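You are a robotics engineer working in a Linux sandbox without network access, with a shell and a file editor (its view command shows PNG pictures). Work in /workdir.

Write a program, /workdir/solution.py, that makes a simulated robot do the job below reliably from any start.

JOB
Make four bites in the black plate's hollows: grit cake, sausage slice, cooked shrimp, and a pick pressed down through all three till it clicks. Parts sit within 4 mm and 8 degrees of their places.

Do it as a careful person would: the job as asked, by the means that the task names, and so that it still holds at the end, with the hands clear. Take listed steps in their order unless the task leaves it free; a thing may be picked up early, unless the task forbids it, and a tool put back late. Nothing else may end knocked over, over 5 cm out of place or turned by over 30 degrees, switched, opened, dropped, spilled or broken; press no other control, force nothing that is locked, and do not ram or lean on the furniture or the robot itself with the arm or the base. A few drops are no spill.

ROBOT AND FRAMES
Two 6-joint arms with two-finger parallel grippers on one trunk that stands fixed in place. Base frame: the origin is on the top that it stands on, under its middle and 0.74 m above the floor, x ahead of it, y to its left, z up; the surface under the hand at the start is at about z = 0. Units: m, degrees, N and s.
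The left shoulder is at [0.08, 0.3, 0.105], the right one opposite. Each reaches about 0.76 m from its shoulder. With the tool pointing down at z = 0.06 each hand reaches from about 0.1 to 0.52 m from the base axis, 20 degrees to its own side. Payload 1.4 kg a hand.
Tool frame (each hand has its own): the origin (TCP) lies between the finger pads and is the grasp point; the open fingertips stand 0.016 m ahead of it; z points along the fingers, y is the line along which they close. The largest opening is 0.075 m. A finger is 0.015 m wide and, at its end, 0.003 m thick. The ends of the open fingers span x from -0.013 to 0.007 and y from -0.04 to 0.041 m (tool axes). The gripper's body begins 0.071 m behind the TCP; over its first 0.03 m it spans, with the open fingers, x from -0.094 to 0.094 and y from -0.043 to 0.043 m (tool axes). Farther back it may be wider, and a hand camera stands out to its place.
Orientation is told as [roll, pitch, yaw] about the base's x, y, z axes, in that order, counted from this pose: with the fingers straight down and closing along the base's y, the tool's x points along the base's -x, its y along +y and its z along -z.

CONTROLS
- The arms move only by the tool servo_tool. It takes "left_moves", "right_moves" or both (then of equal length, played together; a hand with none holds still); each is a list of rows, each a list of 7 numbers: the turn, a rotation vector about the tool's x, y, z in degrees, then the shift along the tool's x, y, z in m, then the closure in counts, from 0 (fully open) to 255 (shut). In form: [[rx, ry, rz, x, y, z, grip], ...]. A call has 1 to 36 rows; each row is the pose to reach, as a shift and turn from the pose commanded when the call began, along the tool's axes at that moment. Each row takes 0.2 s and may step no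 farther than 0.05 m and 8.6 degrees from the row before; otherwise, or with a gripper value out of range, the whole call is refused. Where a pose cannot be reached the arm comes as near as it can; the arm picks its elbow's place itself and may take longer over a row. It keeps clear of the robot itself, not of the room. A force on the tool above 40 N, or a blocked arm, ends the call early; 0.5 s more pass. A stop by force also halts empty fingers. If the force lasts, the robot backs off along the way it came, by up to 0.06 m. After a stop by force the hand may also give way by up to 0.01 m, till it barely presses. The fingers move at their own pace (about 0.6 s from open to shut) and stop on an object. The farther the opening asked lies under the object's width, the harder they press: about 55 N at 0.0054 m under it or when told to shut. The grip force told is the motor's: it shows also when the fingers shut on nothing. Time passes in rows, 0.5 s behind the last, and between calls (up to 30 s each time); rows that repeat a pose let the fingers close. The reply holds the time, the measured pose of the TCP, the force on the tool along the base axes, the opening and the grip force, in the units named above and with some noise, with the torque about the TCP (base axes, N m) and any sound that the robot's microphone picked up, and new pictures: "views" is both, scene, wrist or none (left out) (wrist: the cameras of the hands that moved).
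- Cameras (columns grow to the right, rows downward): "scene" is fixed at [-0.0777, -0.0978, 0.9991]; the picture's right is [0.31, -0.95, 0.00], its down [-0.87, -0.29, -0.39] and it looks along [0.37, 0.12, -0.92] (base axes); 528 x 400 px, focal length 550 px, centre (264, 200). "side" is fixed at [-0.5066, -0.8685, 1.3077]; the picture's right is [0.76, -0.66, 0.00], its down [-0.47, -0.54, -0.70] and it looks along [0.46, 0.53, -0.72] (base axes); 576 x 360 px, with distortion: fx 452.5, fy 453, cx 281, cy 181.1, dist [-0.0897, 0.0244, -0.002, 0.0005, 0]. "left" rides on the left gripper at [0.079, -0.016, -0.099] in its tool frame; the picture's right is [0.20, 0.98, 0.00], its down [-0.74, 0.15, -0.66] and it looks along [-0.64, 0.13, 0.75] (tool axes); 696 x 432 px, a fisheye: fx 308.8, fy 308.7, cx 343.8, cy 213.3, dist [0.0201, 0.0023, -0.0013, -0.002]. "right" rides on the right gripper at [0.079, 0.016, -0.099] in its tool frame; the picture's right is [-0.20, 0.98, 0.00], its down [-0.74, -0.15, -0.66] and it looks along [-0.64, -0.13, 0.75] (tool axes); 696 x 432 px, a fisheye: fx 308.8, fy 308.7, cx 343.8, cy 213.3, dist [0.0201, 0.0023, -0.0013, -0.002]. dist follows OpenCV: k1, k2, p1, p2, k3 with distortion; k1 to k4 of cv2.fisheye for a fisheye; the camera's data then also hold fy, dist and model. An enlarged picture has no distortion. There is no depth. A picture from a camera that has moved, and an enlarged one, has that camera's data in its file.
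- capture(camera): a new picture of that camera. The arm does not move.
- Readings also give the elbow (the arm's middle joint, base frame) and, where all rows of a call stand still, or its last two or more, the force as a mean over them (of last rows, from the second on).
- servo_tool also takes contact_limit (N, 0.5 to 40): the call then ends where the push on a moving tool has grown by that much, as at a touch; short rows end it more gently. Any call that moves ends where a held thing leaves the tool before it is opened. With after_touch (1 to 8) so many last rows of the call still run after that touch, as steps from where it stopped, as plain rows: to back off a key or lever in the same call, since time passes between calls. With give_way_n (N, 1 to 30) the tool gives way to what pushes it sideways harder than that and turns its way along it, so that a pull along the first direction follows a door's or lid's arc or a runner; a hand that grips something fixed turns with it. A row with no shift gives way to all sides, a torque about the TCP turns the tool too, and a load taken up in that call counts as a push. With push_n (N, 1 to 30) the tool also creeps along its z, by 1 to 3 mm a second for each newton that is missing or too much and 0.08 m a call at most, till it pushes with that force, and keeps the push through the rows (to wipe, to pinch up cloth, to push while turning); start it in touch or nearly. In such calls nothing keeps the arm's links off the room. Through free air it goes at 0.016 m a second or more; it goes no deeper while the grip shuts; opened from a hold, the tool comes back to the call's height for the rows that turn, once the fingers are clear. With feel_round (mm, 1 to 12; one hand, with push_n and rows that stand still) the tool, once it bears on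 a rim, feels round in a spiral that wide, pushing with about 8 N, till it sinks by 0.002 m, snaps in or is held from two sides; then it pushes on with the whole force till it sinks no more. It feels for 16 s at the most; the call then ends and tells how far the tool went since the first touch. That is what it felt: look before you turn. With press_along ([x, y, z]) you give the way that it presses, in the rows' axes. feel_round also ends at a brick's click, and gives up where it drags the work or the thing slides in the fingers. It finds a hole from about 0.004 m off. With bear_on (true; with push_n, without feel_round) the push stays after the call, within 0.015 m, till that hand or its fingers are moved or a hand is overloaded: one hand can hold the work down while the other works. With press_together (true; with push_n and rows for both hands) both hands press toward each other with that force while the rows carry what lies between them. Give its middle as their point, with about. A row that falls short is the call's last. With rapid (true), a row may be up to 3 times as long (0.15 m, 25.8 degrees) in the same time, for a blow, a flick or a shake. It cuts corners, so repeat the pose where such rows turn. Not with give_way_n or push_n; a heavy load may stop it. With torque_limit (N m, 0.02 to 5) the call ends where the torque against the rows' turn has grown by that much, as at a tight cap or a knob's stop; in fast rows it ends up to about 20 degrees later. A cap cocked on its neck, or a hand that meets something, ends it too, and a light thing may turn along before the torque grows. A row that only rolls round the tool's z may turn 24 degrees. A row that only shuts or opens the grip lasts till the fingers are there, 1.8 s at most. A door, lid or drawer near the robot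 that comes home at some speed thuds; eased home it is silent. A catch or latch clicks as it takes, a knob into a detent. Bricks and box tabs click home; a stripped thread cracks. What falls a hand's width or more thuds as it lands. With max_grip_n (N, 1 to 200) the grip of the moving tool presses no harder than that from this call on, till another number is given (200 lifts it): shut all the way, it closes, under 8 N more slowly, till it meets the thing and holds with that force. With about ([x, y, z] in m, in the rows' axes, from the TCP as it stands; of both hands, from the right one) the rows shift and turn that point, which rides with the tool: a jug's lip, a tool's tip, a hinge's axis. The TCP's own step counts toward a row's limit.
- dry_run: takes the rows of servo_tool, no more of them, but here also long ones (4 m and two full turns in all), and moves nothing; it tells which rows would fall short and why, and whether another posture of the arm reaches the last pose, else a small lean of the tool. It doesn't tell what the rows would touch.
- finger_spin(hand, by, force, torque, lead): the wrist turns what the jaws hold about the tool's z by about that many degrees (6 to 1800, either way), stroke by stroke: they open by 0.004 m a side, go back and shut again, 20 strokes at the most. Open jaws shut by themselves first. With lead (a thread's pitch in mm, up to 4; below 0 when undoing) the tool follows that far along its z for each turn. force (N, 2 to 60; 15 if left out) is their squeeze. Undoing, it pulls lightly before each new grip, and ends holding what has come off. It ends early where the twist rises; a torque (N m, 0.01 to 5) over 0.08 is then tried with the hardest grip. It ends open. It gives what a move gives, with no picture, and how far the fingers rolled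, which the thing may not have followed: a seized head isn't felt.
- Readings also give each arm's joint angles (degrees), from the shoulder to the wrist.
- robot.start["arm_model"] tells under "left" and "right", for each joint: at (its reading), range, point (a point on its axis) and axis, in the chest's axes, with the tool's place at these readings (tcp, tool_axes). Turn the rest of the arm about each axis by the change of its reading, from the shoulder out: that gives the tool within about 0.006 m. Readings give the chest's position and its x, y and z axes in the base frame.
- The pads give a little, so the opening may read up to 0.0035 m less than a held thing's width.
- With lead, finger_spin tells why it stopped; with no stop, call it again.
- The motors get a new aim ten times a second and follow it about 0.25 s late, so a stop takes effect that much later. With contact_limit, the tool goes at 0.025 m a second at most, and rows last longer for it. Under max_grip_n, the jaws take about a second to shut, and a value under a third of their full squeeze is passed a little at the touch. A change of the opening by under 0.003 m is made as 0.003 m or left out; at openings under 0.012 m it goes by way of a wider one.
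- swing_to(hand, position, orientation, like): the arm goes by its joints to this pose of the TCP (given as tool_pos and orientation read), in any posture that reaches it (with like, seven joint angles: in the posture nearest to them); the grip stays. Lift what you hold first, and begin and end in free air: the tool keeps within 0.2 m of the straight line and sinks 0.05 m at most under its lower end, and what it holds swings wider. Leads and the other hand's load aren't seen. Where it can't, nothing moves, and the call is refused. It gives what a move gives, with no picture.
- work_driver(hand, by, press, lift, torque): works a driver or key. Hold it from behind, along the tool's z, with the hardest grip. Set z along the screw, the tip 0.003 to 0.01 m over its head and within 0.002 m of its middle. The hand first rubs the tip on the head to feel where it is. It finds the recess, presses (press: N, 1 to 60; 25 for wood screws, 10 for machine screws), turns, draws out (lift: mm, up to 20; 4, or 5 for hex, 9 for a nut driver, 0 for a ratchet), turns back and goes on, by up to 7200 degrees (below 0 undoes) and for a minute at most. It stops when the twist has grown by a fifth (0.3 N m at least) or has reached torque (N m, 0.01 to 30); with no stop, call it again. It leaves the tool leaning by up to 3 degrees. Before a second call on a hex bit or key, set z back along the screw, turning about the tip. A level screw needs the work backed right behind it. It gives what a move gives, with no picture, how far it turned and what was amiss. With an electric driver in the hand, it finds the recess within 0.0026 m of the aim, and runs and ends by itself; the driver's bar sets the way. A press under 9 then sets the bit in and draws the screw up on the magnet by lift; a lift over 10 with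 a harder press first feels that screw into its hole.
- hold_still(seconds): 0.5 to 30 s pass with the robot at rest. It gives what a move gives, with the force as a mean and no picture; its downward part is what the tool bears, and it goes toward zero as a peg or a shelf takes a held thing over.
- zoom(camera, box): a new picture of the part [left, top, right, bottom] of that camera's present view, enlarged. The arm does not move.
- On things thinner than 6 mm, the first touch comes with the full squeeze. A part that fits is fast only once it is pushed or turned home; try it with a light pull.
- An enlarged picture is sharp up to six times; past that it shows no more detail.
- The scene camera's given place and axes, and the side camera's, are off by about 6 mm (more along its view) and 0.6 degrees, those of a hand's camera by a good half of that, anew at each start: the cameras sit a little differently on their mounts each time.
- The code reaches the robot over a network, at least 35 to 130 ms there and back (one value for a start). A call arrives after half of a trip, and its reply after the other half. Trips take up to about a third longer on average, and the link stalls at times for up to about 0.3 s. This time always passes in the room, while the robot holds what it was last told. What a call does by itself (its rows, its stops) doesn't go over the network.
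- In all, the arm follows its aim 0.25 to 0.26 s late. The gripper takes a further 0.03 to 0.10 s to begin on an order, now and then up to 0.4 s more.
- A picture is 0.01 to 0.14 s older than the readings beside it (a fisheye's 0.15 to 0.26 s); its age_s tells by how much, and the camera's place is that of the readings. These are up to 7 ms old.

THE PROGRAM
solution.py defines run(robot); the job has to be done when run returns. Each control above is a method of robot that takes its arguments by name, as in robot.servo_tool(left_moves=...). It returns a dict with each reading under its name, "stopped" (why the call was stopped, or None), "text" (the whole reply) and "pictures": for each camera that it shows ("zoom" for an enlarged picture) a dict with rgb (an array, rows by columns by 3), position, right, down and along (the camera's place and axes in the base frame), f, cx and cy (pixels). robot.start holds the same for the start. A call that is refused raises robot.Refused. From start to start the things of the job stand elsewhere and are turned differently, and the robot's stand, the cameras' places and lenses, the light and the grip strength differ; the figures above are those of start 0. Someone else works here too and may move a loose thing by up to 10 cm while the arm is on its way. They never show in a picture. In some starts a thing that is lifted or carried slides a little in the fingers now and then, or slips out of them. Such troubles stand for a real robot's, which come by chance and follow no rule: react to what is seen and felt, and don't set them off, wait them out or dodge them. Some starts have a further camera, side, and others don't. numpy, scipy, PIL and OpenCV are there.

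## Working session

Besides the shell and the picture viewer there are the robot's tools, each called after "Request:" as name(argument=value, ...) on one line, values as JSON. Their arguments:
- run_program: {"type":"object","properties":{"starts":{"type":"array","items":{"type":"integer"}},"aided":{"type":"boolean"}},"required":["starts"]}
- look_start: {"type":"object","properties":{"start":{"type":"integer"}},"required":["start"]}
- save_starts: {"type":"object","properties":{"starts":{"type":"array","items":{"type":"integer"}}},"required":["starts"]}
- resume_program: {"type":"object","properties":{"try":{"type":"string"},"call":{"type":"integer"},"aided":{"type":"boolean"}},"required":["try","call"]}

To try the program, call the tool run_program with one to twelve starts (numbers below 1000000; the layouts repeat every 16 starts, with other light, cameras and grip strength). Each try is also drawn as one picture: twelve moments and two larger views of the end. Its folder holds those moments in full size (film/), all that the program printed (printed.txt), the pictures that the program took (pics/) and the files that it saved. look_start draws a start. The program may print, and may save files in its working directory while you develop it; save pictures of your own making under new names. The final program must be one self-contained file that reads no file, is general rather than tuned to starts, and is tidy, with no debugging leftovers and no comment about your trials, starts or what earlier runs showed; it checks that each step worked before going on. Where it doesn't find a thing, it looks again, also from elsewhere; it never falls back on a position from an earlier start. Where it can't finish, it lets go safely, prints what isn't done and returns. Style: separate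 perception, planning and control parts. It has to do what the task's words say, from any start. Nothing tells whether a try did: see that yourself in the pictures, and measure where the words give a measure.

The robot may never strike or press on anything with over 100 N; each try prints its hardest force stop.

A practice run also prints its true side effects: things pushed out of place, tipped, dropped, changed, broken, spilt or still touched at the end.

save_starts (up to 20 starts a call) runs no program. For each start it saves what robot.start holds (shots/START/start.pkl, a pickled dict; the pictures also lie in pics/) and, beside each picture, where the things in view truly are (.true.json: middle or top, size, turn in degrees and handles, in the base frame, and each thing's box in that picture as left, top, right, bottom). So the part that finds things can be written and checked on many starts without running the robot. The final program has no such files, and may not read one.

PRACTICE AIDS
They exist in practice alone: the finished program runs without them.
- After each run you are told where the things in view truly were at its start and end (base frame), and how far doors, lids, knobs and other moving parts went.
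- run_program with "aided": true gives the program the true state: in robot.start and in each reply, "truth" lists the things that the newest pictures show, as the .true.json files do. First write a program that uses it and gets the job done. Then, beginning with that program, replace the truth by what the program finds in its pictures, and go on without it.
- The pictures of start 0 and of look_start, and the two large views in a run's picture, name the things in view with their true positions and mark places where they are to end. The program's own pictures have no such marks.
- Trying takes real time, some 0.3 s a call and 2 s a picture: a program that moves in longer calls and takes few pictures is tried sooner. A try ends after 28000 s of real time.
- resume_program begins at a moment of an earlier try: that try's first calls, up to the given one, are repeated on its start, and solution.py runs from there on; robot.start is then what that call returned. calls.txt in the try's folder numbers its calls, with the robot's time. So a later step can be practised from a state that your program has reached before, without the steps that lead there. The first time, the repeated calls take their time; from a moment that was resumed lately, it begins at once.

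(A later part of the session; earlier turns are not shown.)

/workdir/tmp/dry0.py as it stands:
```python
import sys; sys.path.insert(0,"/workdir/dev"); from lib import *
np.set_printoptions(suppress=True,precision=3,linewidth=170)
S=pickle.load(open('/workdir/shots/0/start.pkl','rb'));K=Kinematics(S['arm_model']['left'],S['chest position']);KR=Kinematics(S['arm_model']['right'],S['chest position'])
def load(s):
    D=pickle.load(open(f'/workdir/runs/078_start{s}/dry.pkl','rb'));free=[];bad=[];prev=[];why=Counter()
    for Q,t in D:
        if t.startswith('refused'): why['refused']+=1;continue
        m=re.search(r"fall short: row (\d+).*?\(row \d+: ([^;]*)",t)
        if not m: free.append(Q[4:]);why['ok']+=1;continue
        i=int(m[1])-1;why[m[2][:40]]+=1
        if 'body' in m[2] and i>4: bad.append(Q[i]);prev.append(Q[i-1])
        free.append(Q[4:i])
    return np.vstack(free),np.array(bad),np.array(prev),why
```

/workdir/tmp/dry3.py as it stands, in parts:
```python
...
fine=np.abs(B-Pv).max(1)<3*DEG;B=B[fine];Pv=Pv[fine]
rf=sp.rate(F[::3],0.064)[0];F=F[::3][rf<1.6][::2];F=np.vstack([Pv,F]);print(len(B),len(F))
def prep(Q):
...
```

```bash
cd /workdir && cat src/d1_arm.py
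```

```text
# ========================================================================================= control

BACKLASH = np.array([0.16, 0.04, 0.01, 0.03, 0.07, 0.04]) * DEG
FRICTION_LAG = np.array([0.24, 0.53, 0.55, 0.55, 0.48, 0.38]) * DEG + BACKLASH
STIFFNESS = np.array([80, 80, 80, 10, 10, 10])  # of the motors, in N m per radian
BENDING = SAG / 7  # that the readings do not show, per N m
RUN_UPS = np.array(list(itertools.product(*[[-1.9, -1.2, -0.7, 0.7, 1.2, 1.9]] * 5, [0.8]))) * DEG
HELD_UP = 0.005  # a tool that stays so far over its aim rests on something
ROW_SHIFT, ROW_TURN, MOST_ROWS = 0.04, 7 * DEG, 36
SHUT = 255
GRIP_STEP = 0.003  # the least that the opening can change by
RUN_IN = 0.0013  # from so much wider than firm food, one step holds it without a dent
FOOD_STIFFNESS = 2200  # in N/m
LEAST_HOLD, LIGHT_TOUCH, FIRM_GRIP, NO_LIMIT = 0.5, 0.9, 1.7, 200  # in N
HAND_BOX = [194, 4, 494, 304]  # the part of a hand's picture with the fingertips and what lies under them


class Setback(Exception):
    """A step did not go as planned; a fresh look may mend it."""


class NoWay(Setback):
    """A move could not be made, but nothing has been upset; another choice may do."""


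def closure_for(opening):
    return int(np.clip(np.round((1 - opening / FULL_OPENING) * SHUT), 0, SHUT))


class Arm:
    """Moves one arm by its joints, making up for their friction."""

    def __init__(self, robot, name):
        self.robot, self.name = robot, name
        self.kinematics = Kinematics(robot.start["arm_model"][name], robot.start["chest position"])
        self.way = np.zeros(6)  # that each joint last moved
        self.snapped = self.calibrated = False
        self.note(robot.start)
        self.mount = inverse(self.kinematics.forward(self.angles)) @ camera_pose(robot.start["pictures"][name])
        self.aim = None
        self.closure, self.limit = 0, NO_LIMIT
        self.lag = np.array([-FRICTION_LAG, FRICTION_LAG])

    def note(self, reply):
        axes = Rotation.from_euler("xyz", reply[f"{self.name}_orientation"], degrees=True).as_matrix() @ FINGERS_DOWN
        self.angles = self.kinematics.inverse(frame(reply[f"{self.name}_tool_pos"], axes)) - BACKLASH * self.way
        self.opening = reply[f"{self.name}_opening"]
        self.squeeze = reply[f"{self.name}_grasp_force"]
        self.snapped |= any(sound in str(reply.get("heard")) for sound in ("snap", "click"))

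    @property
    def tool(self):
        return self.kinematics.tool(self.angles)

    def take_aim(self):
        """Rows count from the commanded pose, which is unknown at the start and after a stop of either arm."""
        angles = np.clip(self.angles, self.kinematics.low + 2 * DEG, self.kinematics.high - 2 * DEG)
        pose = self.kinematics.forward(angles)
        orientation = Rotation.from_matrix(pose[:3, :3] @ FINGERS_DOWN).as_euler("xyz", degrees=True).tolist()
        try:
            self.note(self.robot.swing_to(hand=self.name, position=origin(pose).tolist(), orientation=orientation))
        except self.robot.Refused:
            self.note(self.robot.hold_still(seconds=0.5))
        self.aim = angles

    def rows(self, aims):
        steps = inverse(self.kinematics.forward(self.aim)) @ self.kinematics.forward(aims)
        poses = np.hstack([unwound(turn_vector(steps)) / DEG, origin(steps)])
        return {f"{self.name}_moves": [[*pose, self.closure] for pose in poses.tolist()]}

    def first_barred(self, postures):
        """The index of the first of these postures that the robot would not let the arm reach, if any."""
        if self.aim is None:
            self.take_aim()
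        try:
            short = re.search(r"fall short: row (\d+)", self.robot.dry_run(**self.rows(postures))["text"])
        except self.robot.Refused:
            return 0
        return int(short[1]) - 1 if short else None

    def barred_leg(self, route):
        each = MOST_ROWS // (len(route) - 1)
        index = self.first_barred(np.vstack([np.linspace(*leg, each + 1)[1:] for leg in zip(route, route[1:])]))
        return None if index is None else index // each

    def may_go(self, tool):
        """Whether the robot lets the arm go to this pose, and a little nearer to its body."""
        out, across = self.kinematics.bearings(self.angles[0])
        postures = self.kinematics.solve(shifted(tool, 0.004 * np.array([across, -across, -out])))
        postures = postures[self.kinematics.margin(postures) > 2 * DEG]
        return len(postures) > 0 and self.first_barred(postures) is None

    def send(self, aims, **options):
        """One row for each posture, and more where the step is too long for one."""
        aims = np.clip([self.aim, *aims], self.kinematics.low + 1.5 * DEG, self.kinematics.high - 1.5 * DEG)
        counts = 1 + (self.effort(aims) / 1.15).astype(int)
        aims = np.vstack([np.linspace(*step, count + 1)[1:] for *step, count in zip(aims, aims[1:], counts)])
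        for batch in np.array_split(aims, 1 + (len(aims) - 1) // MOST_ROWS):
            try:
                reply = self.robot.servo_tool(**self.rows(batch), **options)
            except self.robot.Refused as refusal:
                self.aim = None
                raise Setback(f"the {self.name} arm's move was refused: {refusal}")
            self.note(reply)
            self.aim = batch[-1]
            if reply["stopped"] or "out of reach" in reply["text"]:
                self.aim = None
                raise Setback(f"the {self.name} arm stopped: {reply['stopped'] or 'out of reach'}")

    def effort(self, path):
        """How many rows each step of a path is worth."""
        poses = self.kinematics.forward(path)
        steps = difference(poses[1:], poses[:-1])
        turns = np.maximum(np.linalg.norm(steps[:, 3:], axis=1), abs(np.diff(path, axis=0)).max(1))
        return np.maximum(np.linalg.norm(steps[:, :3], axis=1) / ROW_SHIFT, turns / ROW_TURN)

    def follow(self, path, still=0.12 * DEG):
        """Goes through postures; each joint that moves is led by its lag in that direction."""
        if self.aim is None:
            self.take_aim()
        aims, last = [self.aim], self.angles
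        for angles in path:
            moving = (abs(angles - last) > still) | (np.sign(angles - last) == self.way)
            self.way, last = np.where(moving, np.sign(angles - last), self.way), np.where(moving, angles, last)
            aims.append(np.where(moving, angles + np.where(self.way > 0, self.lag[1], self.lag[0]), aims[-1]))
        self.send(aims[1:] + aims[-1:])

    def travel(self, route):
        """Along straight lines in the joints, gathering and losing speed gently."""
        fine = np.vstack([np.linspace(*leg, 40) for leg in zip([self.angles, *route[1:-1]], route[1:])])
        marks = np.r_[0, np.cumsum(self.effort(fine) + 1e-9)]
        count = int(marks[-1]) + 3
        speeds = np.minimum(np.minimum(np.arange(1, count + 1), np.arange(count, 0, -1)), 3)
        stops = np.cumsum([*speeds, 0, 0]) / speeds.sum() * marks[-1]
        self.follow(np.column_stack([np.interp(stops, marks, column) for column in fine.T]))

    def line(self, tool, step):
        """Postures on the straight way to a pose of the tool."""
        change = difference(tool, self.tool)
        count = 1 + int(max(np.linalg.norm(change[:3]) / step, np.linalg.norm(change[3:]) / (3 * DEG)))
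        path = self.kinematics.solve(nudged(self.tool, np.outer(np.arange(1, count + 1) / count, change)))
        if self.kinematics.margin(path).min() < 0:
            raise Setback(f"the {self.name} arm cannot reach there")
        return path

    def slide(self, tool, step=0.012):
        self.follow(self.line(tool, step))

    def way_up(self, heights, slope):
        """Postures at these heights over the tool and away from the shoulder by slope, as far as the arm can go."""
        way = UP + slope * self.kinematics.bearings(self.angles[0])[0]
        path = self.kinematics.solve(shifted(self.tool, np.outer(heights, way)))
        path = path[np.logical_and.accumulate((self.kinematics.margin(path) > 2 * DEG) & (path[:, 2] > 10 * DEG))]
        return path[:self.first_barred(path)] if len(path) else path

    def rise(self, height):
        """Straight up; outward as well where that leads higher."""
        heights, paths = np.linspace(0, height, 2 + int(height / 0.008))[1:], []
        for slope in (0, 0.5, 1.0):
            paths.append(self.way_up(heights, slope))
            if len(paths[-1]) == len(heights):
                break
        self.follow(max(paths, key=len))

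    def settle(self, tool, point, sideways=0.0007, upright=0.0015, tries=9, rise=0.007):
        """Brings a point of the tool to its place from above with all joints sliding, which repeats well.

        Returns the miss. It asks less as its tries run out, and gives up where the tool is twice held up.
        """
        goal, spot = self.line(tool, 1.0)[-1], frame(point)
        beside = self.kinematics.tool(goal + 1e-5 * np.eye(6))
        motion = difference(beside @ spot, self.kinematics.tool(goal) @ spot).T / 1e-5
        moves = RUN_UPS @ motion[:3].T
        run_up = RUN_UPS[np.argmin(np.linalg.norm(moves[:, :2], axis=1) + 0.3 * abs(moves[:, 2] - rise))]
        weights = 1 / np.array([0.0003] * 3 + [0.3 * DEG] * 3)
        gain = np.linalg.pinv(np.vstack([motion * weights[:, None], np.eye(6) / (0.15 * DEG)]))[:, :6] * weights
        sides, bounds = ((run_up < 0).astype(int), np.arange(6)), np.outer([0, 2.2], -np.sign(run_up) * FRICTION_LAG)
        miss = np.zeros(6)
        for attempt in range(tries):
            lead_in = self.line(self.kinematics.tool(goal + run_up), 0.015)
            self.follow([*lead_in, *(goal + np.outer([1, 0.6, 0.3, 0.1, 0], run_up))])
            earlier, miss = miss, difference(tool @ spot, self.tool @ spot)
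            if miss[2] > -HELD_UP:
                self.lag[sides] = np.clip(self.lag[sides] + 0.5 * gain @ miss, *np.sort(bounds, axis=0))
            near = np.linalg.norm(miss[:2]) < sideways * (1 + (attempt / 5) ** 2) and abs(miss[2]) < upright
            if near or max(miss[2], earlier[2]) < -HELD_UP:
                break
        return miss

    def press(self, tool, forces):
        """Presses straight down from this pose, harder step by step, until something clicks. Tells whether it did."""
        drift = np.zeros(6)
        for force in forces:
            drift[2] = difference(self.tool, tool)[2] - 0.001
            angles = self.kinematics.solve(nudged(tool, drift))
            torques = -force * self.kinematics.jacobian(angles)[2]
            bend, spring = torques * BENDING, torques / STIFFNESS
            aim = angles + bend + spring + np.clip(spring, -FRICTION_LAG, FRICTION_LAG)
            self.send(self.aim + np.outer([1 / 3, 2 / 3, 1, 1, 1], aim - self.aim))
            if self.snapped:
                break
            drift += [0.6, 0.6, 0, 0.4, 0.4, 0.4] * difference(tool, self.kinematics.tool(self.angles - bend))
        self.send(np.linspace(self.aim, self.angles, 4)[1:])
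        return self.snapped

    def snapshot(self):
        return Snapshot(self.robot.zoom(camera=self.name, box=HAND_BOX)["pictures"]["zoom"], self.angles, self.opening)

    def look(self):
        return hand_view(self.snapshot(), self.kinematics, self.mount)

    def set_fingers(self, opening, limit):
        if self.aim is None:
            self.take_aim()
        self.closure, self.limit = closure_for(opening), limit
        self.send([self.aim] * 3, max_grip_n=limit)

    def open(self, opening):
        """A limit on the grip stays until the fingers have let go."""
        if self.closure != closure_for(opening):
            self.set_fingers(opening, self.limit if self.closure == SHUT else NO_LIMIT)

    def let_go(self, width):
        """Fingers that cannot open stick in a hollow; they take hold again and open a little higher up."""
        asked = max(self.opening + 0.002, width) + PLAY_TO_LEAVE
        for _ in range(3):
            self.open(asked)
            if self.opening > asked - GRIP_STEP:
                break
            self.close(self.opening - GRIP_STEP)
            self.rise(0.003)

    def close(self, opening, limit=NO_LIMIT):
        """The robot may take a soft part's give for its loss and stop, which does no harm here."""
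        with contextlib.suppress(Setback):
            self.set_fingers(opening, limit)
        self.squeeze = np.mean([self.squeeze, self.robot.hold_still(seconds=0.5)[f"{self.name}_grasp_force"]])

    def pinch(self, width):
        """A step of the fingers from a touch would dent firm food, so they take a single one from just outside it."""
        self.close(width + RUN_IN)
        if self.squeeze < LIGHT_TOUCH and self.opening > width:
            self.close(self.opening - 0.8 * GRIP_STEP)

    def grasp(self, kind):
        """Closes on a part, and anew from where it was felt while the hold is too light. Tells whether it is held."""
        width = kind.width
        for _ in range(7):
            if kind.force:
                self.close(0, kind.force)
            else:
                self.pinch(width)
            if self.squeeze > FIRM_GRIP or self.opening < 0.75 * kind.width:
                break
            width = self.opening + self.squeeze / FOOD_STIFFNESS
            self.open(width + RUN_IN + 2 * GRIP_STEP)
        return self.holds(kind)

    def holds(self, kind):
        return self.squeeze > LEAST_HOLD and 0.75 < self.opening / kind.width < 1.1
```

```bash
cd /workdir && cat src/d2_job.py
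```

```text
LOOKOUT_AZIMUTHS = np.array([40, -20, -80, 145, 100]) * DEG
FLAT = np.array([1, 1, 0, 0, 0, 1])
MOST_SETBACKS = 14
MOST_ATTEMPTS = 4  # to place a part before it is put back and taken anew


class Job:
    """Surveys the table and moves the parts one by one, checking each."""

    def __init__(self, robot):
        self.robot = robot
        self.arms = [Arm(robot, name) for name in ("right", "left")]
        self.world = World([arm.kinematics for arm in self.arms])
        self.scene_pose = camera_pose(robot.start["pictures"]["scene"])
        self.busy = None  # the arm that is not parked
        self.last_goal = None  # an arm and the posture that it was sent to
        self.move, self.in_hand = None, None  # of the part that is held
        self.came_from, self.attempts = None, 0
        self.phantoms = []  # parts that were not there when the hand came
        self.maybes = []  # doubtful finds since the last survey

    # ------------------------------------------------------------------ getting about

    def go(self, arm, posture, slack=0.003):
        """Takes an arm to a posture, with the other one parked."""
        if np.isnan(posture).any():
            raise NoWay(f"the {arm.name} arm is too short")
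        if self.busy is not arm:
            self.park()
            arm.aim = None
        load = load_balls(self.move.part.kind, self.in_hand) if self.move and self.move.arm is arm else ()
        self.last_goal = arm, posture
        space = self.world.space(arm.kinematics, slack=slack)
        route = plan_route(space, arm.angles, posture, arm.opening, load, arm.barred_leg)
        if route is None:
            raise NoWay(f"the {arm.name} arm has no free way")
        self.busy = arm
        arm.travel(route)

    def park(self):
        if self.busy:
            self.go(self.busy, parked(self.busy.kinematics))
            self.busy = None

    def shun(self):
        if self.last_goal:
            arm, posture = self.last_goal
            self.world.shunned[arm.kinematics].append(posture)

    def fold_arms(self):
        """Parks the arms before anything is known of the table: up first, then aside."""
        for arm in self.arms:
            kinematics = arm.kinematics
            folded = np.r_[arm.angles[0], parked(kinematics)[1:4], arm.angles[4:]]
            arm.travel([arm.angles, *raised(kinematics, arm.angles, 0.07), folded, parked(kinematics)])

    # ------------------------------------------------------------------ looking

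    def scene_view(self):
        return View(self.robot.capture(camera="scene")["pictures"]["scene"], self.scene_pose)

    def overview(self, arm):
        """All that a hand's camera sees."""
        picture = self.robot.capture(camera=arm.name)["pictures"][arm.name]
        return hand_view(Snapshot(picture, arm.angles, arm.opening), arm.kinematics, arm.mount)

    def viewpoints(self, view):
        """This view; then, while more are asked for, that of each parked hand after a swing high over the table."""
        yield view
        for arm in self.arms:
            arm.aim = None
            arm.travel([arm.angles, lookout(arm.kinematics, LOOKOUT_AZIMUTHS[1])])
            other = self.overview(arm)
            arm.travel([arm.angles, parked(arm.kinematics)])
            yield other

    def close_up(self, camera, whole, part):
        point = apply(part.pose, part.kind.height * UP)
        middle, half = whole.project(point), max(0.06 * whole.scale(point), 50)
        box = np.clip([middle - half, middle + half], 0, whole.rgb.shape[1::-1]).astype(int).ravel().tolist()
        return View(self.robot.zoom(camera=camera, box=box)["pictures"]["zoom"], whole.pose)

    def locate_plate(self, view):
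        """The first time, the plate's size also tells how high the scene camera is."""
        doubt, fits = spread(0.01, 0.01 if self.world.plate is None else 0.0001, 0.01, 3), []
        for other in self.viewpoints(view):
            guess = find_plate(TopView(other, PLATE_SIZE[2]))
            if other is not view:
                guess = search(view, PLATE_OUTLINE, guess, 0.14, np.arange(-9, 10, 3) * DEG)[0]
            fits.append(refine(view, PLATE_OUTLINE, guess, doubt, (5, 4, 3, 2)))
            if fits[0].support > VERY_SURE:
                break
        fit = best_fit(fits)
        if fit.support < SURE:
            raise Setback("the plate is not to be seen")
        self.world.move_plate(level(origin(fit.pose) * [1, 1, 0], heading(fit.pose)))
        view.pose = self.scene_pose = shifted(self.scene_pose, -origin(fit.pose) * UP)

    def locate_card(self, view):
        """The arms keep clear of the recipe card and of the wall behind it."""
        for other in self.viewpoints(view):
            guess = find_card(TopView(other, 0.0))
            fit = refine(other, CARD_SHAPE, guess, spread(0.02, 0.0001, 0.01, 3), (10, 8, 6, 4, 3))
            if fit.support > SURE:
                self.world.card = fit.pose
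            if self.world.card is not None:
                return
        raise Setback("the recipe card is not to be seen")

    def locate_part(self, view, part, reach, most_turn=24):
        """Measures a loose part; anew if it may lie at another height than was expected."""
        def measure(part, reach, most_turn):
            seen = measure_part(view, part, reach, 0.0002 if self.world.on_plate(part) else 0.001, most_turn)
            resting = seen.pose if part.kind is PICK else self.world.laid(seen, origin(view.pose))
            return seen, Part(part.kind, resting, seen.score)

        seen, laid = measure(part, reach, most_turn)
        if abs(origin(laid.pose)[2] - origin(part.pose)[2]) < 0.002:
            return laid
        _, again = measure(laid, 0.006, 8)
        return again if again.score > seen.score - 0.1 else seen

    def add_parts(self, camera, whole, table):
        """Adds the loose parts that a view shows, each confirmed in a close-up. What fell may also lie on a bite."""
        world = self.world
        found = find_parts(whole.without(solids(world.loose + world.placed()), 1), table)
        candidates = [(part, 0.008) for part in found if not world.behind_card(part, origin(whole.pose))]
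        candidates += [(Part(kind, world.site(hollow) @ level(KINDS[len(bite)].seat * UP)), 0.045, 180)
                       for hollow, bite in enumerate(world.bites) if bite for kind in KINDS[len(bite):-1]]
        for candidate, *reach in candidates:
            wanted = world.short_of(candidate.kind) and not is_among(candidate, world.loose)
            if wanted and whole.shows(origin(candidate.pose)):
                part = self.locate_part(self.close_up(camera, whole, candidate), candidate, *reach)
                if not is_among(part, world.loose):
                    certain = part.score > VERY_SURE and not is_among(part, self.phantoms)
                    (world.loose if certain else self.maybes).append(part)

    def add_if_short(self, parts):
        for part in parts:
            if self.world.short_of(part.kind) and not is_among(part, self.world.loose):
                self.world.loose.append(part)

    def review_bite(self, whole, hollow):
        """Strikes off the parts of a bite that no longer show there, unless something covers them."""
        world = self.world
        for part in reversed(world.stack(hollow)):
            covered = any(apart(part.pose, stray.pose) < 0.04 for stray in world.strays())
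            if covered or not world.in_sight(part, origin(whole.pose)):
                break
            if measure_part(self.close_up("scene", whole, part), part, 0.004, 0.0002).score > SURE:
                break
            world.bites[hollow].pop()

    def survey(self):
        """Finds everything afresh with the arms parked. Parts that do not show are taken to lie where they did."""
        self.park()
        world, view = self.world, self.scene_view()
        self.locate_plate(view)
        self.locate_card(view)
        top = TopView(view, 0.0)
        earlier, world.loose, self.maybes = world.loose, world.strays(), []
        self.add_parts("scene", view, top.table)
        placed = len(world.placed())
        for hollow in range(len(HOLLOWS)):
            self.review_bite(view, hollow)
        if len(world.placed()) < placed:
            self.add_parts("scene", view, top.table)
        self.add_if_short(earlier)
        world.map_table([top, TopView(View(self.robot.start["pictures"]["scene"], self.scene_pose), 0.0)])

    def search_further(self):
        """While parts are missing, each arm swings round to uncover the table and to look for itself.

        If that does not help, the likeliest of the doubtful finds are taken on trust.
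        """
        for arm, azimuth in itertools.product(self.arms, LOOKOUT_AZIMUTHS):
            if not any(self.world.short_of(kind) for kind in KINDS):
                break
            try:
                self.go(arm, lookout(arm.kinematics, azimuth))
            except NoWay:
                continue
            self.add_parts("scene", self.scene_view(), None)
            self.add_parts(arm.name, self.overview(arm), None)
        doubts = {part: 0.1 * sum(is_among(part, [other]) for other in self.phantoms) - part.score
                  for part in self.maybes}
        self.add_if_short(part for part in sorted(doubts, key=doubts.get) if part.score > 0.8 * SURE)

    def calibrate_arm(self, arm):
        """Finds an arm's errors from its views of the plate, and ties it to the scene camera there."""
        kinematics, plate, snapshots = arm.kinematics, self.world.plate, []
        arm.open(FULL_OPENING)
        for posture in calibration_postures(self.world.space(kinematics, slack=0.02), plate):
            with contextlib.suppress(NoWay):
                self.go(arm, posture, 0.02)
                snapshots.append(arm.snapshot())
        self.park()
        self.locate_plate(self.scene_view())
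        if len(snapshots) < 4 or apart(plate, self.world.plate) > 0.003:
            raise Setback("the plate was not seen often enough in one place")
        mount, support = find_mount(snapshots, arm.mount)
        mount, seen, misfits = calibrate(snapshots, kinematics, mount, plate, 0.012)
        if support < SURE or np.sum(misfits < 6) < len(misfits) - 1:
            kinematics.set_errors(USUAL_ERRORS[:6], USUAL_ERRORS[6:12])
            raise Setback(f"the {arm.name} hand's views of the plate do not agree")
        arm.mount, arm.calibrated, kinematics.stand = mount, True, plate @ inverse(seen) @ kinematics.stand

    def align(self, view):
        """Puts the plate where a hand's view shows it."""
        world = self.world
        fit = measure_plate(view.without(solids(world.loose + world.placed()), 8), world.plate)
        if fit.support < SURE or apart(fit.pose, world.plate) > 0.01:
            raise Setback("the plate is not where it was")
        world.move_plate(level(origin(fit.pose), heading(fit.pose)))

    def find_again(self, arm, part, reach):
        """Measures a loose part under the hand. Returns how far off it was."""
        view = arm.look()
        if self.world.on_plate(part):
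            self.align(view)
        seen = self.locate_part(view, part, reach)
        if seen.score < SURE:
            self.world.loose.remove(part)
            self.phantoms.append(part)
            raise Setback(f"a {part.kind.name} is no longer where it was")
        miss, part.pose = difference(seen.pose, part.pose), seen.pose
        return miss

    # ------------------------------------------------------------------ taking

    def choose(self, kind, hollows):
        """The next move towards this step, with less room if it must be. What lies astray on the plate comes first."""
        world, strays = self.world, self.world.strays()
        parts = strays[:1] or [part for part in world.loose if part.kind is kind]
        if not parts:
            raise Setback(f"no {kind.name} is to be found")
        lacking = world.lacking(parts[0].kind)[:len(parts)]
        if strays:
            lacking = [min(hollows, key=lambda hollow: apart(world.site(hollow), parts[0].pose))]
        for world.least_room in (LEAST_ROOM, 0, -LEAST_ROOM):
            move = choose_move(world, self.arms, parts, lacking, hollows, self.busy)
            if move.cost >= NO_WAY or move.part.kind is not kind or len(strays) > 1:
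                move = choose_relay(world, self.arms, move.part, move.hollow)
            if move.cost < NO_WAY:
                return move
        raise Setback(f"a {move.part.kind.name} lies out of reach")

    def sight(self, move):
        """Brings the open hand over the part and looks. Tells whether the part lies as planned for."""
        arm, part, kind = move.arm, move.part, move.part.kind
        if self.busy is not arm:
            self.park()
        arm.open(kind.width + PLAY_TO_TAKE)
        self.go(arm, arm.kinematics.solve(hover(part.pose @ move.grip, kind)))
        miss = self.find_again(arm, part, 0.02)
        return np.linalg.norm(miss[:2]) < 0.009 and abs(miss[5]) < 10 * DEG

    def take(self, move):
        arm, part, kind = move.arm, move.part, move.part.kind
        tool = shifted(part.pose @ move.grip, 0.0007 * self.world.on_plate(part) * UP)
        if not arm.may_go(tool):
            raise NoWay(f"the {arm.name} arm would meet the robot's body")
        for height, within in ((0.005, 0.002), (0, 0.001)):
            miss = arm.settle(shifted(tool, height * UP), PAD_POINT, within, within)
            if np.linalg.norm(miss[:3]) > 0.004:
                raise Setback(f"the fingers did not get round a {kind.name}")
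        if not arm.grasp(kind):
            arm.open(kind.width + PLAY_TO_TAKE)
            raise Setback(f"the fingers did not close on a {kind.name}")
        self.world.loose.remove(part)
        self.world.retakes[kind, move.hollow] += self.world.on_plate(part)
        off_middle = (origin(inverse(arm.tool) @ part.pose) - origin(inverse(move.grip)))[1]
        self.move, self.in_hand = move, frame([0, -off_middle, 0]) @ inverse(arm.tool) @ part.pose
        self.came_from, self.attempts, tool = part.pose, 0, arm.tool
        arm.rise(kind.lift)
        self.check_load()
        if kind is PICK:
            self.came_from = level([*origin(tool @ self.in_hand)[:2], origin(part.pose)[2]])

    def check_load(self):
        """Measures how the held part sits in the fingers, and returns the rest of that view."""
        arm, kind = self.move.arm, self.move.part.kind
        view = arm.look()
        held = measure_held(view, Part(kind, arm.tool @ self.in_hand), arm.tool, arm.opening)
        if held.score > (0.8 * SURE if arm.holds(kind) else VERY_SURE):
            self.in_hand = inverse(arm.tool) @ held.pose
        elif not arm.holds(kind):
            self.move = None
            arm.open(kind.width + PLAY_TO_TAKE)
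            raise Setback(f"the {kind.name} has left the fingers")
        elif self.move.spot is not self.came_from:
            self.turn_back()
            raise NoWay(f"the {kind.name} sits askew in the fingers")
        return view.without(solids([held]), 5)

    def turn_back(self):
        """The held part is to go back to where it came from."""
        self.move = self.move._replace(hollow=None, spot=self.came_from)

    # ------------------------------------------------------------------ placing

    def target(self):
        move = self.move
        return move.spot if move.hollow is None else self.world.goal(move.part.kind, move.hollow)

    def check_bite(self, view, hollow):
        """The top part of a bite must still sit well; else it has to be placed anew."""
        for part in self.world.stack(hollow)[-1:]:
            seen = measure_part(view, part, 0.012, 0.0002)
            if seen.score < SURE:
                self.world.bites[hollow].pop()
                raise Setback(f"the {part.kind.name} of bite {hollow + 1} is not to be seen")
            if apart(seen.pose, part.pose) > 0.003 or abs(wrap(heading(seen.pose) - heading(part.pose))) > 10 * DEG:
                self.world.bites[hollow].pop()
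                self.world.loose.append(seen)
                if not self.world.accept(seen, hollow):
                    self.turn_back()
                    raise NoWay(f"the {part.kind.name} of bite {hollow + 1} has moved")
            else:
                half_way = nudged(part.pose, difference(seen.pose, part.pose) * FLAT / 2)
                self.world.bites[hollow][-1].pose = inverse(self.world.site(hollow)) @ half_way

    def bring(self):
        """Carries the held part over its target and looks at both. Returns the pose for the part."""
        arm, kind = self.move.arm, self.move.part.kind
        spin, cost = choose_release(self.world.space(arm.kinematics), kind, self.target(), self.in_hand)
        if np.isinf(cost) and self.move.spot is not self.came_from:
            self.turn_back()
            raise NoWay(f"the {kind.name} cannot be left as it is held")
        self.go(arm, arm.kinematics.solve(hover(self.target() @ spin @ inverse(self.in_hand), kind)))
        view = self.check_load()
        if self.move.hollow is not None:
            self.align(view)
            self.check_bite(view, self.move.hollow)
        return self.target() @ spin

    def set_down(self, arm, tool):
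        """Brings the part just over its place. If it were pressed on, the hand would sink as the fingers open."""
        def lower_to(height, *tolerances):
            return height - arm.settle(shifted(tool, height * UP), origin(self.in_hand), *tolerances)[2]

        reached = lower_to(0.007)
        if reached < 0.011:
            reached = lower_to(0.0012, 0.0009, 0.003, 5)
        elif self.move.hollow is not None:
            raise Setback(f"something lies under the {self.move.part.kind.name}")
        if reached > 0.0026:
            lower_to(reached + 0.001, 0.0009, 0.003, 5)

    def thread(self, arm, tool):
        """Leads the pick's tip through the shrimp's curl and down the holes. Tells whether it went in."""
        for height, tries in ((0.046, 7), (0.03, 7), (0.021, 1)):
            miss = arm.settle(shifted(tool, height * UP), origin(self.in_hand), tries=tries)
            if np.linalg.norm(miss[:2]) > 0.0025 or miss[2] < -0.0035:
                return False
        for height, leeway in ((0.01, 0.004), (0.005, 0.005)):
            arm.slide(shifted(tool, height * UP), 0.004)
            if difference(arm.tool, tool)[2] > height + leeway:
                return False
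        return True

    def set_pick(self, arm, tool):
        """Stands the pick in the holder, or presses it home in a bite."""
        arm.snapped = False
        forces = range(3, 15 + 4 * self.attempts, 3)
        if not self.thread(arm, tool) or (self.move.hollow is not None and not arm.press(tool, forces)):
            arm.rise(PICK.lift - difference(arm.tool, tool)[2])
            raise NoWay("the pick did not go home")

    def centre_bite(self, arm, tool, hollow):
        """The press drags a bite aside; it is eased back to the hollow's middle by its pick."""
        middle, tip = origin(self.world.site(hollow)), origin(arm.tool @ self.in_hand)
        if np.linalg.norm((tip - middle)[:2]) > 0.001:
            tool = shifted(tool, np.r_[middle[:2], tip[2] + 0.001] - origin(tool @ self.in_hand))
            arm.settle(tool, origin(self.in_hand), tries=5, rise=0.003)

    def place(self):
        """Leaves the held part at its target. It counts for a bite if it is then seen to sit well."""
        self.attempts += 1
        if self.attempts > MOST_ATTEMPTS:
            self.turn_back()
        arm, kind, hollow = self.move.arm, self.move.part.kind, self.move.hollow
        part = Part(kind, self.bring())
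        tool = part.pose @ inverse(self.in_hand)
        (self.set_pick if kind is PICK else self.set_down)(arm, tool)
        self.move = None
        self.world.loose.append(part)
        if kind is PICK and hollow is not None:
            self.world.accept(part, hollow)
            with contextlib.suppress(Setback):
                self.centre_bite(arm, tool, hollow)
        arm.let_go(kind.width)
        arm.rise(kind.lift)
        arm.slide(hover(tool, kind))
        if part in self.world.loose:
            self.find_again(arm, part, 0.012)
            if hollow is not None:
                self.world.accept(part, hollow)

    # ------------------------------------------------------------------ the whole

    def get_clear(self):
        """Lifts the hand out of the work, and puts back what it still holds."""
        if self.busy:
            height = min(origin(self.busy.kinematics.tool(self.last_goal[1]))[2], 0.14)
            self.busy.rise(max(height - origin(self.busy.tool)[2], 0.005))
        if self.move:
            self.turn_back()
            with contextlib.suppress(Setback):
                self.check_load()
        if self.move:
            self.place()

    def take_stock(self):
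        """Gets clear of the work and finds out how things stand."""
        if self.world.plate is None:
            self.fold_arms()
        self.get_clear()
        self.survey()
        for arm in self.arms:
            if not arm.calibrated:
                self.calibrate_arm(arm)
        self.search_further()

    def build(self):
        for _ in range(3 * len(KINDS) * len(HOLLOWS)):
            try:
                if self.move:
                    self.place()
                elif step := self.world.next_step():
                    move = self.choose(*step)
                    if self.sight(move) and not (move.hollow is not None and self.world.accept(move.part, move.hollow)):
                        self.take(move)
                else:
                    return
            except NoWay:
                self.shun()

    def work(self):
        """Builds until a survey finds all four bites whole."""
        for _ in range(MOST_SETBACKS):
            try:
                self.take_stock()
                if not self.world.next_step():
                    return
                self.build()
            except (Setback, self.robot.Refused) as setback:
                print(f"Setback: {setback}.")
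                self.shun()
        for _ in range(MOST_ATTEMPTS):
            with contextlib.suppress(Setback):
                self.get_clear()
                return self.park()

    def report(self):
        for hollow, bite in enumerate(self.world.bites):
            lacks = ", ".join(kind.name for kind in KINDS[len(bite):])
            print(f"Bite {hollow + 1}:", f"not done, it lacks: {lacks}." if lacks else "done.")


def run(robot):
    job = Job(robot)
    job.work()
    job.report()
```

```bash
cd /workdir && sed -i 's/^rf=sp.rate(F\[::3\],0.064)\[0\];/rf=np.concatenate([sp.rate(c,0.064)[0] for c in np.array_split(F[::3],20)]);/' tmp/dry3.py && time python tmp/dry3.py; cat dev/t_dry.py
```

```text
2168 9625
{'footL': np.float64(0.0374), 'footW': np.float64(0.1844), 'footH': np.float64(0.0401), 'footx': np.float64(-0.0006), 'footM': np.float64(0.0187), 'postR': np.float64(0.0366), 'postH': np.float64(0.11), 'mastR0': np.float64(0.0373), 'mastH0': np.float64(0.0888), 'mastR': np.float64(0.0199), 'mastlean': np.float64(0.2374), 'upR': np.float64(0.0377)}
barred [-16.495 -10.663  -2.354   5.131   8.696  12.651  17.454] free [-16.505  -9.304  -4.874  -1.436  17.013]
0 545 [-11.535  -2.083   3.993   7.779] [(31, 140), (11, 59), (0, 52), (24, 39), (4, 27), (13, 26), (1, 20), (2, 20)]
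1 5 [-9.9   -4.256  8.789 10.923] [(24, 3), (31, 2)]
2 239 [-9.689 -2.446  9.487 16.804] [(13, 37), (0, 22), (19, 22), (16, 20), (31, 17), (1, 13), (24, 12), (22, 12)]
3 173 [-10.618  -1.876   9.519  16.157] [(32, 47), (31, 35), (24, 26), (23, 14), (22, 14), (30, 6), (25, 6), (14, 4)]
4 1206 [-10.465  -2.49    4.472   8.579] [(31, 553), (9, 216), (22, 161), (11, 63), (10, 55), (24, 49), (23, 45), (30, 23)]
ball 0 77 [-5.193  3.534 13.597] Counter({0: 52, 2: 22, 3: 3})
ball 1 35 [-5.744 -1.461  5.804] Counter({0: 20, 2: 13, 3: 2})
ball 2 23 [-6.79   0.354  3.586] Counter({0: 20, 2: 3})
ball 3 21 [-7.19  -0.926  4.765] Counter({0: 14, 2: 7})
ball 4 36 [-2.299  1.341  8.027] Counter({0: 27, 4: 8, 2: 1})
ball 5 18 [-3.313 -0.161  3.825] Counter({0: 15, 2: 3})
ball 6 21 [0.67  4.143 8.046] Counter({4: 11, 0: 9, 2: 1})
ball 8 16 [-6.681 -3.121  2.531] Counter({0: 13, 2: 3})
ball 9 219 [-10.908  -3.662   3.401] Counter({4: 216, 0: 3})
ball 10 65 [-13.732  -7.829  -3.256] Counter({4: 55, 0: 10})
ball 11 128 [-13.328  -6.095  -0.702] Counter({4: 63, 0: 59, 2: 6})
ball 13 66 [-5.627  0.843  7.89 ] Counter({2: 37, 0: 26, 3: 3})
ball 14 24 [-4.637  0.817 14.814] Counter({0: 11, 2: 9, 3: 4})
ball 15 26 [-8.778 -2.72   6.345] Counter({0: 15, 2: 9, 3: 1, 4: 1})
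ball 16 36 [-8.906 -3.575  4.34 ] Counter({2: 20, 0: 15, 3: 1})
ball 17 23 [-5.308 -1.746  5.394] Counter({0: 12, 2: 7, 4: 4})
ball 18 22 [-3.392  1.23   3.734] Counter({0: 12, 2: 10})
ball 19 40 [-4.707  0.94   7.902] Counter({2: 22, 0: 9, 4: 9})
ball 22 189 [-12.009  -3.091   3.03 ] Counter({4: 161, 3: 14, 2: 12, 0: 2})
ball 23 65 [-13.265  -9.04   -2.359] Counter({4: 45, 3: 14, 0: 5, 2: 1})
ball 24 129 [-11.843  -4.875   2.911] Counter({4: 49, 0: 39, 3: 26, 2: 12, 1: 3})
ball 30 31 [-8.673 -2.927  2.864] Counter({4: 23, 3: 6, 0: 1, 2: 1})
ball 31 747 [-10.17   -1.434   4.631] Counter({4: 553, 0: 140, 3: 35, 2: 17, 1: 2})
ball 32 55 [-11.569  -3.67    2.759] Counter({3: 47, 2: 8})


# ---- dev: dry-run map
def _work(j):
    j.fold_arms()
    arm=j.arms[1];arm.take_aim();K=arm.kinematics
    arm.open(0.064)
    rng=np.random.default_rng(int(abs(j.scene_pose[0,3])*1e5));D=[]
    G=grips(CAKE)
    while len(D)<2500:
        az=rng.uniform(-150,60)*DEG;r=rng.uniform(0.07,0.33)
        pose=level(K.base+[r*np.cos(az),r*np.sin(az),rng.choice([0,0,0.045,rng.uniform(0,0.15)])])
        q=K.solve(pose@G[rng.integers(len(G)),rng.integers(72)])
        if K.margin(q)<3*DEG: continue
        mid=np.array([np.clip(q[0],-60*DEG,9),-20*DEG,95*DEG,85*DEG,0,np.sign(q[5])*90*DEG])
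        out=K.bearings(q[0])[0]
        pre=K.solve(shifted(K.tool(q),rng.uniform(0.03,0.1)*UP+rng.uniform(0,0.1)*out+rng.uniform(0,0.12)*np.array([1,0,0])))
        if K.margin(pre)<3*DEG: continue
        Q=np.vstack([np.linspace(arm.aim,mid,5)[1:],np.linspace(mid,pre,11)[1:],np.linspace(pre,q,23)[1:]])
        try: t=j.robot.dry_run(**arm.rows(Q))['text']
        except j.robot.Refused as e: t='refused '+str(e)
        D.append((Q,t))
    pickle.dump(D,open('dry.pkl','wb'))
Job.work=_work;Job.report=lambda j:0
real	1m6.245s
user	1m4.914s
sys	0m2.944s
```

```bash
cd /workdir && ls runs | tail -20; grep -E "MOVE|PLACED|SETBACK|NOWAY|BARRED" runs/076_start91/trace.txt | cut -c1-260 | head -80; cat dev/trace.py
```

```text
074_start6
074_start66
075_start1
075_start66
076_start80
076_start81
076_start82
076_start83
076_start84
076_start85
076_start86
076_start87
076_start88
076_start89
076_start90
076_start91
077_start91
078_start66
078_start80
078_start91
82 104 MOVE grit cake right [0.195 -0.145 -0.000] -> 3 cost 0.0 lean -7
110 149 PLACED grit cake 3 [0.4 1.4 7.0] 
110 149 MOVE grit cake left [0.178 0.200 -0.000] -> 0 cost 0.0 lean -7
138 192 PLACED grit cake 0 [0.1 0.0 7.0] 
138 192 MOVE grit cake left [0.080 0.116 -0.001] -> 1 cost 0.1 lean -15
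142 197 SETBACK a grit cake is no longer where it was
171 206 MOVE grit cake left [0.475 0.217 -0.000] -> 2 cost 0.4 lean -22
182 232 SETBACK the left arm stopped: stopped in row 7 (left hand): the held thing left the tool; the commanded pose is now the measured one
187 235 SETBACK the grit cake has left the fingers
213 242 MOVE grit cake left [0.474 0.215 -0.000] -> 2 cost 0.7 lean -22
240 288 PLACED grit cake 2 [-1.2 0.1 7.0] 
240 288 MOVE grit cake left [0.024 0.156 -0.001] -> 1 cost 1.3 lean 10
245 294   BARRED left 0 of 3 [-77 -11 128 76 -8 44] 0.064
245 294 NOWAY the left arm would meet the robot's body
245 294 MOVE grit cake left [0.026 0.156 -0.001] -> 1 cost 2.1 lean -15
246 294   BARRED left 3 of 36 [-78 -14 118 86 -6 41] 0.064
247 294   BARRED left 34 of 36 [-99 -33 126 81 7 37] 0.064
248 294   BARRED left 34 of 36 [-99 -34 126 81 7 37] 0.064
249 294   BARRED left 35 of 36 [-101 -35 127 80 8 37] 0.064
250 294   BARRED left 34 of 36 [-99 -34 125 79 8 37] 0.064
251 294   BARRED left 35 of 36 [-101 -35 127 80 8 37] 0.064
252 294   BARRED left 35 of 36 [-101 -35 127 80 8 37] 0.064
253 294   BARRED left 35 of 36 [-101 -35 127 80 8 37] 0.064
254 294   BARRED left 35 of 36 [-101 -35 127 80 8 37] 0.064
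255 294   BARRED left 34 of 36 [-101 -35 126 81 8 37] 0.064
255 294 NOWAY the left arm has no free way
255 294 MOVE grit cake left [0.026 0.156 -0.001] -> 1 cost 2.2 lean -15
256 294   BARRED left 35 of 36 [-98 -34 126 81 -12 -44] 0.064
257 294   BARRED left 35 of 36 [-98 -34 126 81 -12 -44] 0.064
258 294   BARRED left 35 of 36 [-98 -34 126 81 -12 -44] 0.064
259 294   BARRED left 35 of 36 [-98 -34 126 81 -12 -44] 0.064
260 294   BARRED left 30 of 36 [-92 -29 120 78 -8 -20] 0.064
260 294 NOWAY the left arm has no free way
260 294 MOVE grit cake left [0.026 0.156 -0.001] -> 1 cost 2.7 lean 20
264 299   BARRED left 0 of 3 [-72 -2 124 79 -13 37] 0.064
264 299 NOWAY the left arm would meet the robot's body
264 299 MOVE grit cake left [0.025 0.156 -0.001] -> 1 cost 3.3 lean 0
265 299   BARRED left 26 of 36 [-80 -15 118 86 -4 43] 0.064
266 299   BARRED left 26 of 36 [-80 -15 118 86 -4 43] 0.064
268 301 SETBACK the left arm stopped: out of reach
299 311 MOVE grit cake left [0.024 0.156 -0.001] -> 1 cost 3.6 lean 10
305 330   BARRED left 0 of 3 [-120 -11 127 76 6 -43] 0.064
305 330 NOWAY the left arm would meet the robot's body
305 330 MOVE grit cake left [0.024 0.155 -0.000] -> 1 cost 4.0 lean -22
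307 335 SETBACK the left arm stopped: out of reach
339 348 MOVE grit cake left [0.024 0.156 -0.001] -> 1 cost 4.4 lean -22
341 357   BARRED left 35 of 36 [-111 -26 122 94 20 109] 0.064
342 357   BARRED left 35 of 36 [-111 -26 122 94 20 109] 0.064
343 357   BARRED left 35 of 36 [-111 -26 122 94 20 109] 0.064
344 357   BARRED left 35 of 36 [-111 -26 122 94 20 109] 0.064
345 357   BARRED left 35 of 36 [-111 -26 122 94 20 109] 0.064
346 357   BARRED left 35 of 36 [-111 -26 122 94 20 109] 0.064
347 357   BARRED left 35 of 36 [-111 -26 122 94 20 109] 0.064
348 357   BARRED left 35 of 36 [-111 -26 122 94 20 109] 0.064
349 357   BARRED left 35 of 36 [-111 -26 122 94 20 109] 0.064
350 357   BARRED left 35 of 36 [-111 -26 122 94 20 109] 0.064
351 357   BARRED left 35 of 36 [-111 -26 122 94 20 109] 0.064
351 357 NOWAY the left arm has no free way
351 357 MOVE grit cake left [0.024 0.156 -0.001] -> 1 cost 4.5 lean -22
353 359   BARRED left 34 of 36 [-102 -40 128 79 14 42] 0.064
354 359   BARRED left 35 of 36 [-108 -41 129 79 14 43] 0.064
355 359   BARRED left 35 of 36 [-108 -41 129 79 14 43] 0.064
356 359   BARRED left 35 of 36 [-108 -41 129 79 14 43] 0.064
357 359   BARRED left 35 of 36 [-108 -41 129 79 14 43] 0.064
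358 359   BARRED left 35 of 36 [-108 -41 129 79 14 43] 0.064
359 359   BARRED left 34 of 36 [-96 -39 128 78 13 40] 0.064
360 359   BARRED left 35 of 36 [-108 -41 129 79 14 43] 0.064
361 359   BARRED left 35 of 36 [-108 -41 129 79 14 43] 0.064
362 359   BARRED left 34 of 36 [-108 -40 128 80 14 43] 0.064
363 359   BARRED left 33 of 36 [-108 -40 128 80 14 43] 0.064
363 359 NOWAY the left arm has no free way
363 359 MOVE grit cake left [0.024 0.156 -0.001] -> 1 cost 4.7 lean -22
369 371   BARRED left 0 of 3 [-89 -37 138 70 -19 -52] 0.064
369 371 NOWAY the left arm would meet the robot's body
369 371 MOVE grit cake left [0.025 0.155 -0.001] -> 1 cost 5.2 lean 20
373 376   BARRED left 0 of 3 [-127 -3 124 78 13 -39] 0.064
373 376 NOWAY the left arm would meet the robot's body
373 376 MOVE grit cake left [0.024 0.155 -0.001] -> 1 cost 5.3 lean 0
374 376   BARRED left 35 of 36 [-81 -23 122 85 -1 58] 0.064
376 384 SETBACK the left arm stopped: out of reach


# ---- dev trace
import sys
_KN={'grit cake':CAKE,'sausage slice':SAUSAGE,'cooked shrimp':SHRIMP,'bamboo pick':PICK}
_U=np.array([1e3,1e3,1e3,1/DEG,1/DEG,1/DEG]);_G={}
def _f(x,n=1): return '['+' '.join('%.*f'%(n,v) for v in np.ravel(x))+']'
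def P(*a):
    open('trace.txt','a').write('%d %.0f '%(_G['r'].n,_G['r'].clock)+' '.join(map(str,a))+'\n')
def _keep(tag,view,**k):
    LOG.append(dict(tag=tag,n=_G['r'].n,pose=view.pose,hidden=np.packbits(view.hidden),truth=_G['r'].truth,**k))
def _wrapf(name,after):
    f=globals()[name]
    def g(*a,**k):
        r=f(*a,**k);after(r,*a,**k);return r
    globals()[name]=g
def _wrapm(cls,name,after=None,before=None):
    f=getattr(cls,name)
    def g(*a,**k):
        if before: before(*a,**k)
        r=f(*a,**k)
        if after: after(r,*a,**k)
        return r
    setattr(cls,name,g)
def _true(kind,pose):
    """truth of the nearest such part relative to the true plate, in my plate frame; and mine"""
    T=_G['r'].truth;W=_G['job'].world
    if not T or W.plate is None: return ''
    for t in T:
        if 'plate' in t['name']: _G['plate']=level([*t['centre'][:2],0],(t['yaw']%180-180)*DEG)
    C=[t for t in T if _KN.get(t['name']) is kind]
    if not C or 'plate' not in _G: return ''
    mine=inverse(W.plate)@pose;loc=[apply(inverse(_G['plate']),[*t['centre'][:2],t['foot_top_z'][0]]) for t in C];i=np.argmin([np.linalg.norm(l-origin(mine)) for l in loc])
    return 'vs true %s tilt %s'%(_f((origin(mine)-loc[i])*1e3),C[i].get('tilt'))+(' yaw %.0f'%(wrap(heading(mine)-C[i]['yaw']*DEG+heading(_G['plate']))/DEG) if kind is SHRIMP else '')
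def _mp(r,view,part,reach,*a,**k):
    if reach==0.008 and r.score<0.6: return
    P('  measure',part.kind.name[:4],_f(origin(r.pose),3),'d',_f((difference(r.pose,part.pose)*_U)[[0,1,2,5]]),'sup %.2f'%r.score,'cand %.2f'%part.score,_true(r.kind,r.pose));_keep('part',view,kind=part.kind.name,prior=part.pose,reach=reach,result=r.pose,score=r.score)
def _mh(r,view,part,tool,opening):
    P('  held',part.kind.name[:4],'d(tool)',_f(difference(inverse(tool)@r.pose,inverse(tool)@part.pose)*_U),'sup %.2f'%r.score,'tilt %.1f'%(tilt(r.pose)/DEG),'grip %.1f'%max(a.squeeze for a in _G['job'].arms),_true(r.kind,r.pose));_keep('held',view,kind=part.kind.name,prior=part.pose,tool=tool,opening=opening,result=r.pose,score=r.score)
def _ml(r,view,plate):
    P('  plate d',_f(difference(r.pose,plate)*_U),'sup %.2f'%r.support);_keep('plate',view,prior=plate,result=r.pose)
_wrapf('measure_part',_mp);_wrapf('measure_held',_mh);_wrapf('measure_plate',_ml)
_wrapf('calibrate',lambda r,s,K,m,p,l:P('calib',_f(r[2]),'plate d',_f(difference(r[1],p)*_U),'off',_f(K.offsets/DEG)))
_wrapm(Arm,'settle',lambda r,a,*b,**k:P('  settle',_f(r*_U),'calls',_G['r'].n-_G['n0']),lambda *a,**k:_G.update(n0=_G['r'].n))
def _fo(r,a,*b,**k):
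    if _G.get('settling') and len(b[0]): _G['hist'].append((_f((a.aim-a.angles)/DEG,2),_f((b[0][-1]-a.angles)/DEG,2),_f(a.way,0),_f(_G['r'].last[a.name+'_ft_force'])))
_wrapm(Arm,'follow',_fo)
def _se(r,a,*b,**k):
    _G['settling']=False
    if len(_G['hist'])>6:
        P('     angles',_f(a.angles/DEG,0))
        for h in _G['hist']: P('     aim-read %s goal-read %s way %s F %s'%h)
_wrapm(Arm,'settle',_se,lambda *a,**k:_G.update(settling=True,hist=[]))
_wrapm(Arm,'first_barred',lambda r,a,q:r is None or P('  BARRED',a.name,r,'of',len(q),_f(q[r]/DEG,0),'%.3f'%a.opening))
_wrapm(Arm,'snapshot',lambda r,a:a.calibrated or LOG.append(dict(tag='cal',n=_G['r'].n,arm=a.name,angles=r.angles,opening=r.opening,mount=a.mount,plate=_G['job'].world.plate)))
_wrapm(Arm,"slide",lambda r,a,t,*s:(s or origin(t)[2]<0.11 and a.closure==SHUT) and P('  slide',_f(difference(a.tool,t)*_U)))
_wrapm(Arm,'close',lambda r,a,f,*b:P('  shut %.4f %.1f N asked %.4f'%(a.opening,a.squeeze,f),'stop' if a.aim is None else ''))
_wrapm(Arm,'take_aim',lambda r,a:origin(a.tool)[2]<0.1 and P('  take aim',_f(difference(a.tool,_G['t0'])*_U)),lambda a:_G.update(t0=a.tool))
_wrapm(Arm,'press',lambda r,a,t,f:P('  press',r,_f(difference(a.tool,t)*_U),'calls',_G['r'].n-_G['n0']),lambda a,t,f:(_G.update(n0=_G['r'].n),P('  before press',_f(difference(a.tool,t)*_U))))
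_wrapm(Job,'choose',lambda m,*a:P('MOVE',m.part.kind.name,m.arm.name,_f(origin(m.part.pose),3),'->',m.hollow if m.spot is None else _f(origin(m.spot),3),'cost %.1f lean %.0f'%(m.cost,np.arccos(np.clip(-m.grip[2,2],-1,1))/DEG*np.sign(m.grip[2,0]+1e-9))))
def _sv(r,j):
    W=j.world;P('survey plate',_f(origin(W.plate),3),'%.1f'%(heading(W.plate)/DEG),'card',_f(origin(W.card),3),[sum(p.kind is k for p in W.loose) for k in KINDS],'spots',len(W.spots))
    cv2.imwrite('clutter%d.png'%_G['r'].n,np.uint8(np.clip(128+W.clutter*2000,0,255)).T[::-1,::-1])
_wrapm(Job,'survey',_sv)
def _acc(r,w,part,h):
    p=inverse(w.site(h))@part.pose
    P('PLACED' if r else 'LEFT LOOSE',part.kind.name,h,_f(origin(p)*1e3),'%.1f'%((heading(p)-SHRIMP_TURN)/DEG) if part.kind is SHRIMP else '')
_wrapm(World,'accept',_acc)
def _gc(j):
    if j.move: P('  get clear holding',j.move.part.kind.name,'opening %.4f'%j.move.arm.opening,'tool',_f(origin(j.move.arm.tool),3))
_wrapm(Job,'get_clear',None,_gc)
def _tr(r,j):
    for t in _G['r'].truth or []:
        if t['name'] in _KN and (t.get('tilt') or 0)>3: P('  TILTED',t['name'],_f(t['centre'],3),'foot/top',_f(t['foot_top_z'],3),'tilt',t.get('tilt'))
    P('  bites',[len(b) for b in j.world.bites],'strays',[(p.kind.name,_f(origin(p.pose),3)) for p in j.world.strays()])
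_wrapm(Job,'survey',_tr)
_wrapm(Job,'__init__',lambda r,j,robot:(_G.update(job=j),LOG.append(dict(tag='start',n=0,start={k:v for k,v in robot.start.items() if k!='pictures'}))))
_si=Setback.__init__
def _sb(s,m): _si(s,m);_G['settling']=False;sys._getframe(2).f_code.co_name=='set_fingers' or P(type(s).__name__.upper(),m.replace('\n',' ')[:200])
Setback.__init__=_sb
_run=run
def run(robot):
    _G['r']=r=Spy(robot);t0=time.time()
    try: _run(r)
    except Exception: traceback.print_exc();P(traceback.format_exc())
    finally: save();print('calls',r.n,'clock',r.clock,'real %.0f cpu %.0f'%(time.time()-t0,time.process_time()))
MOST_SETBACKS=8
_wrapm(Job,'centre_bite',lambda r,j,a,t,h:P('  centred',h,_f(origin(inverse(j.world.site(h))@a.tool@j.in_hand)*1e3),'calls',_G['r'].n-_G['n0']),lambda *a:_G.update(n0=_G['r'].n))
```

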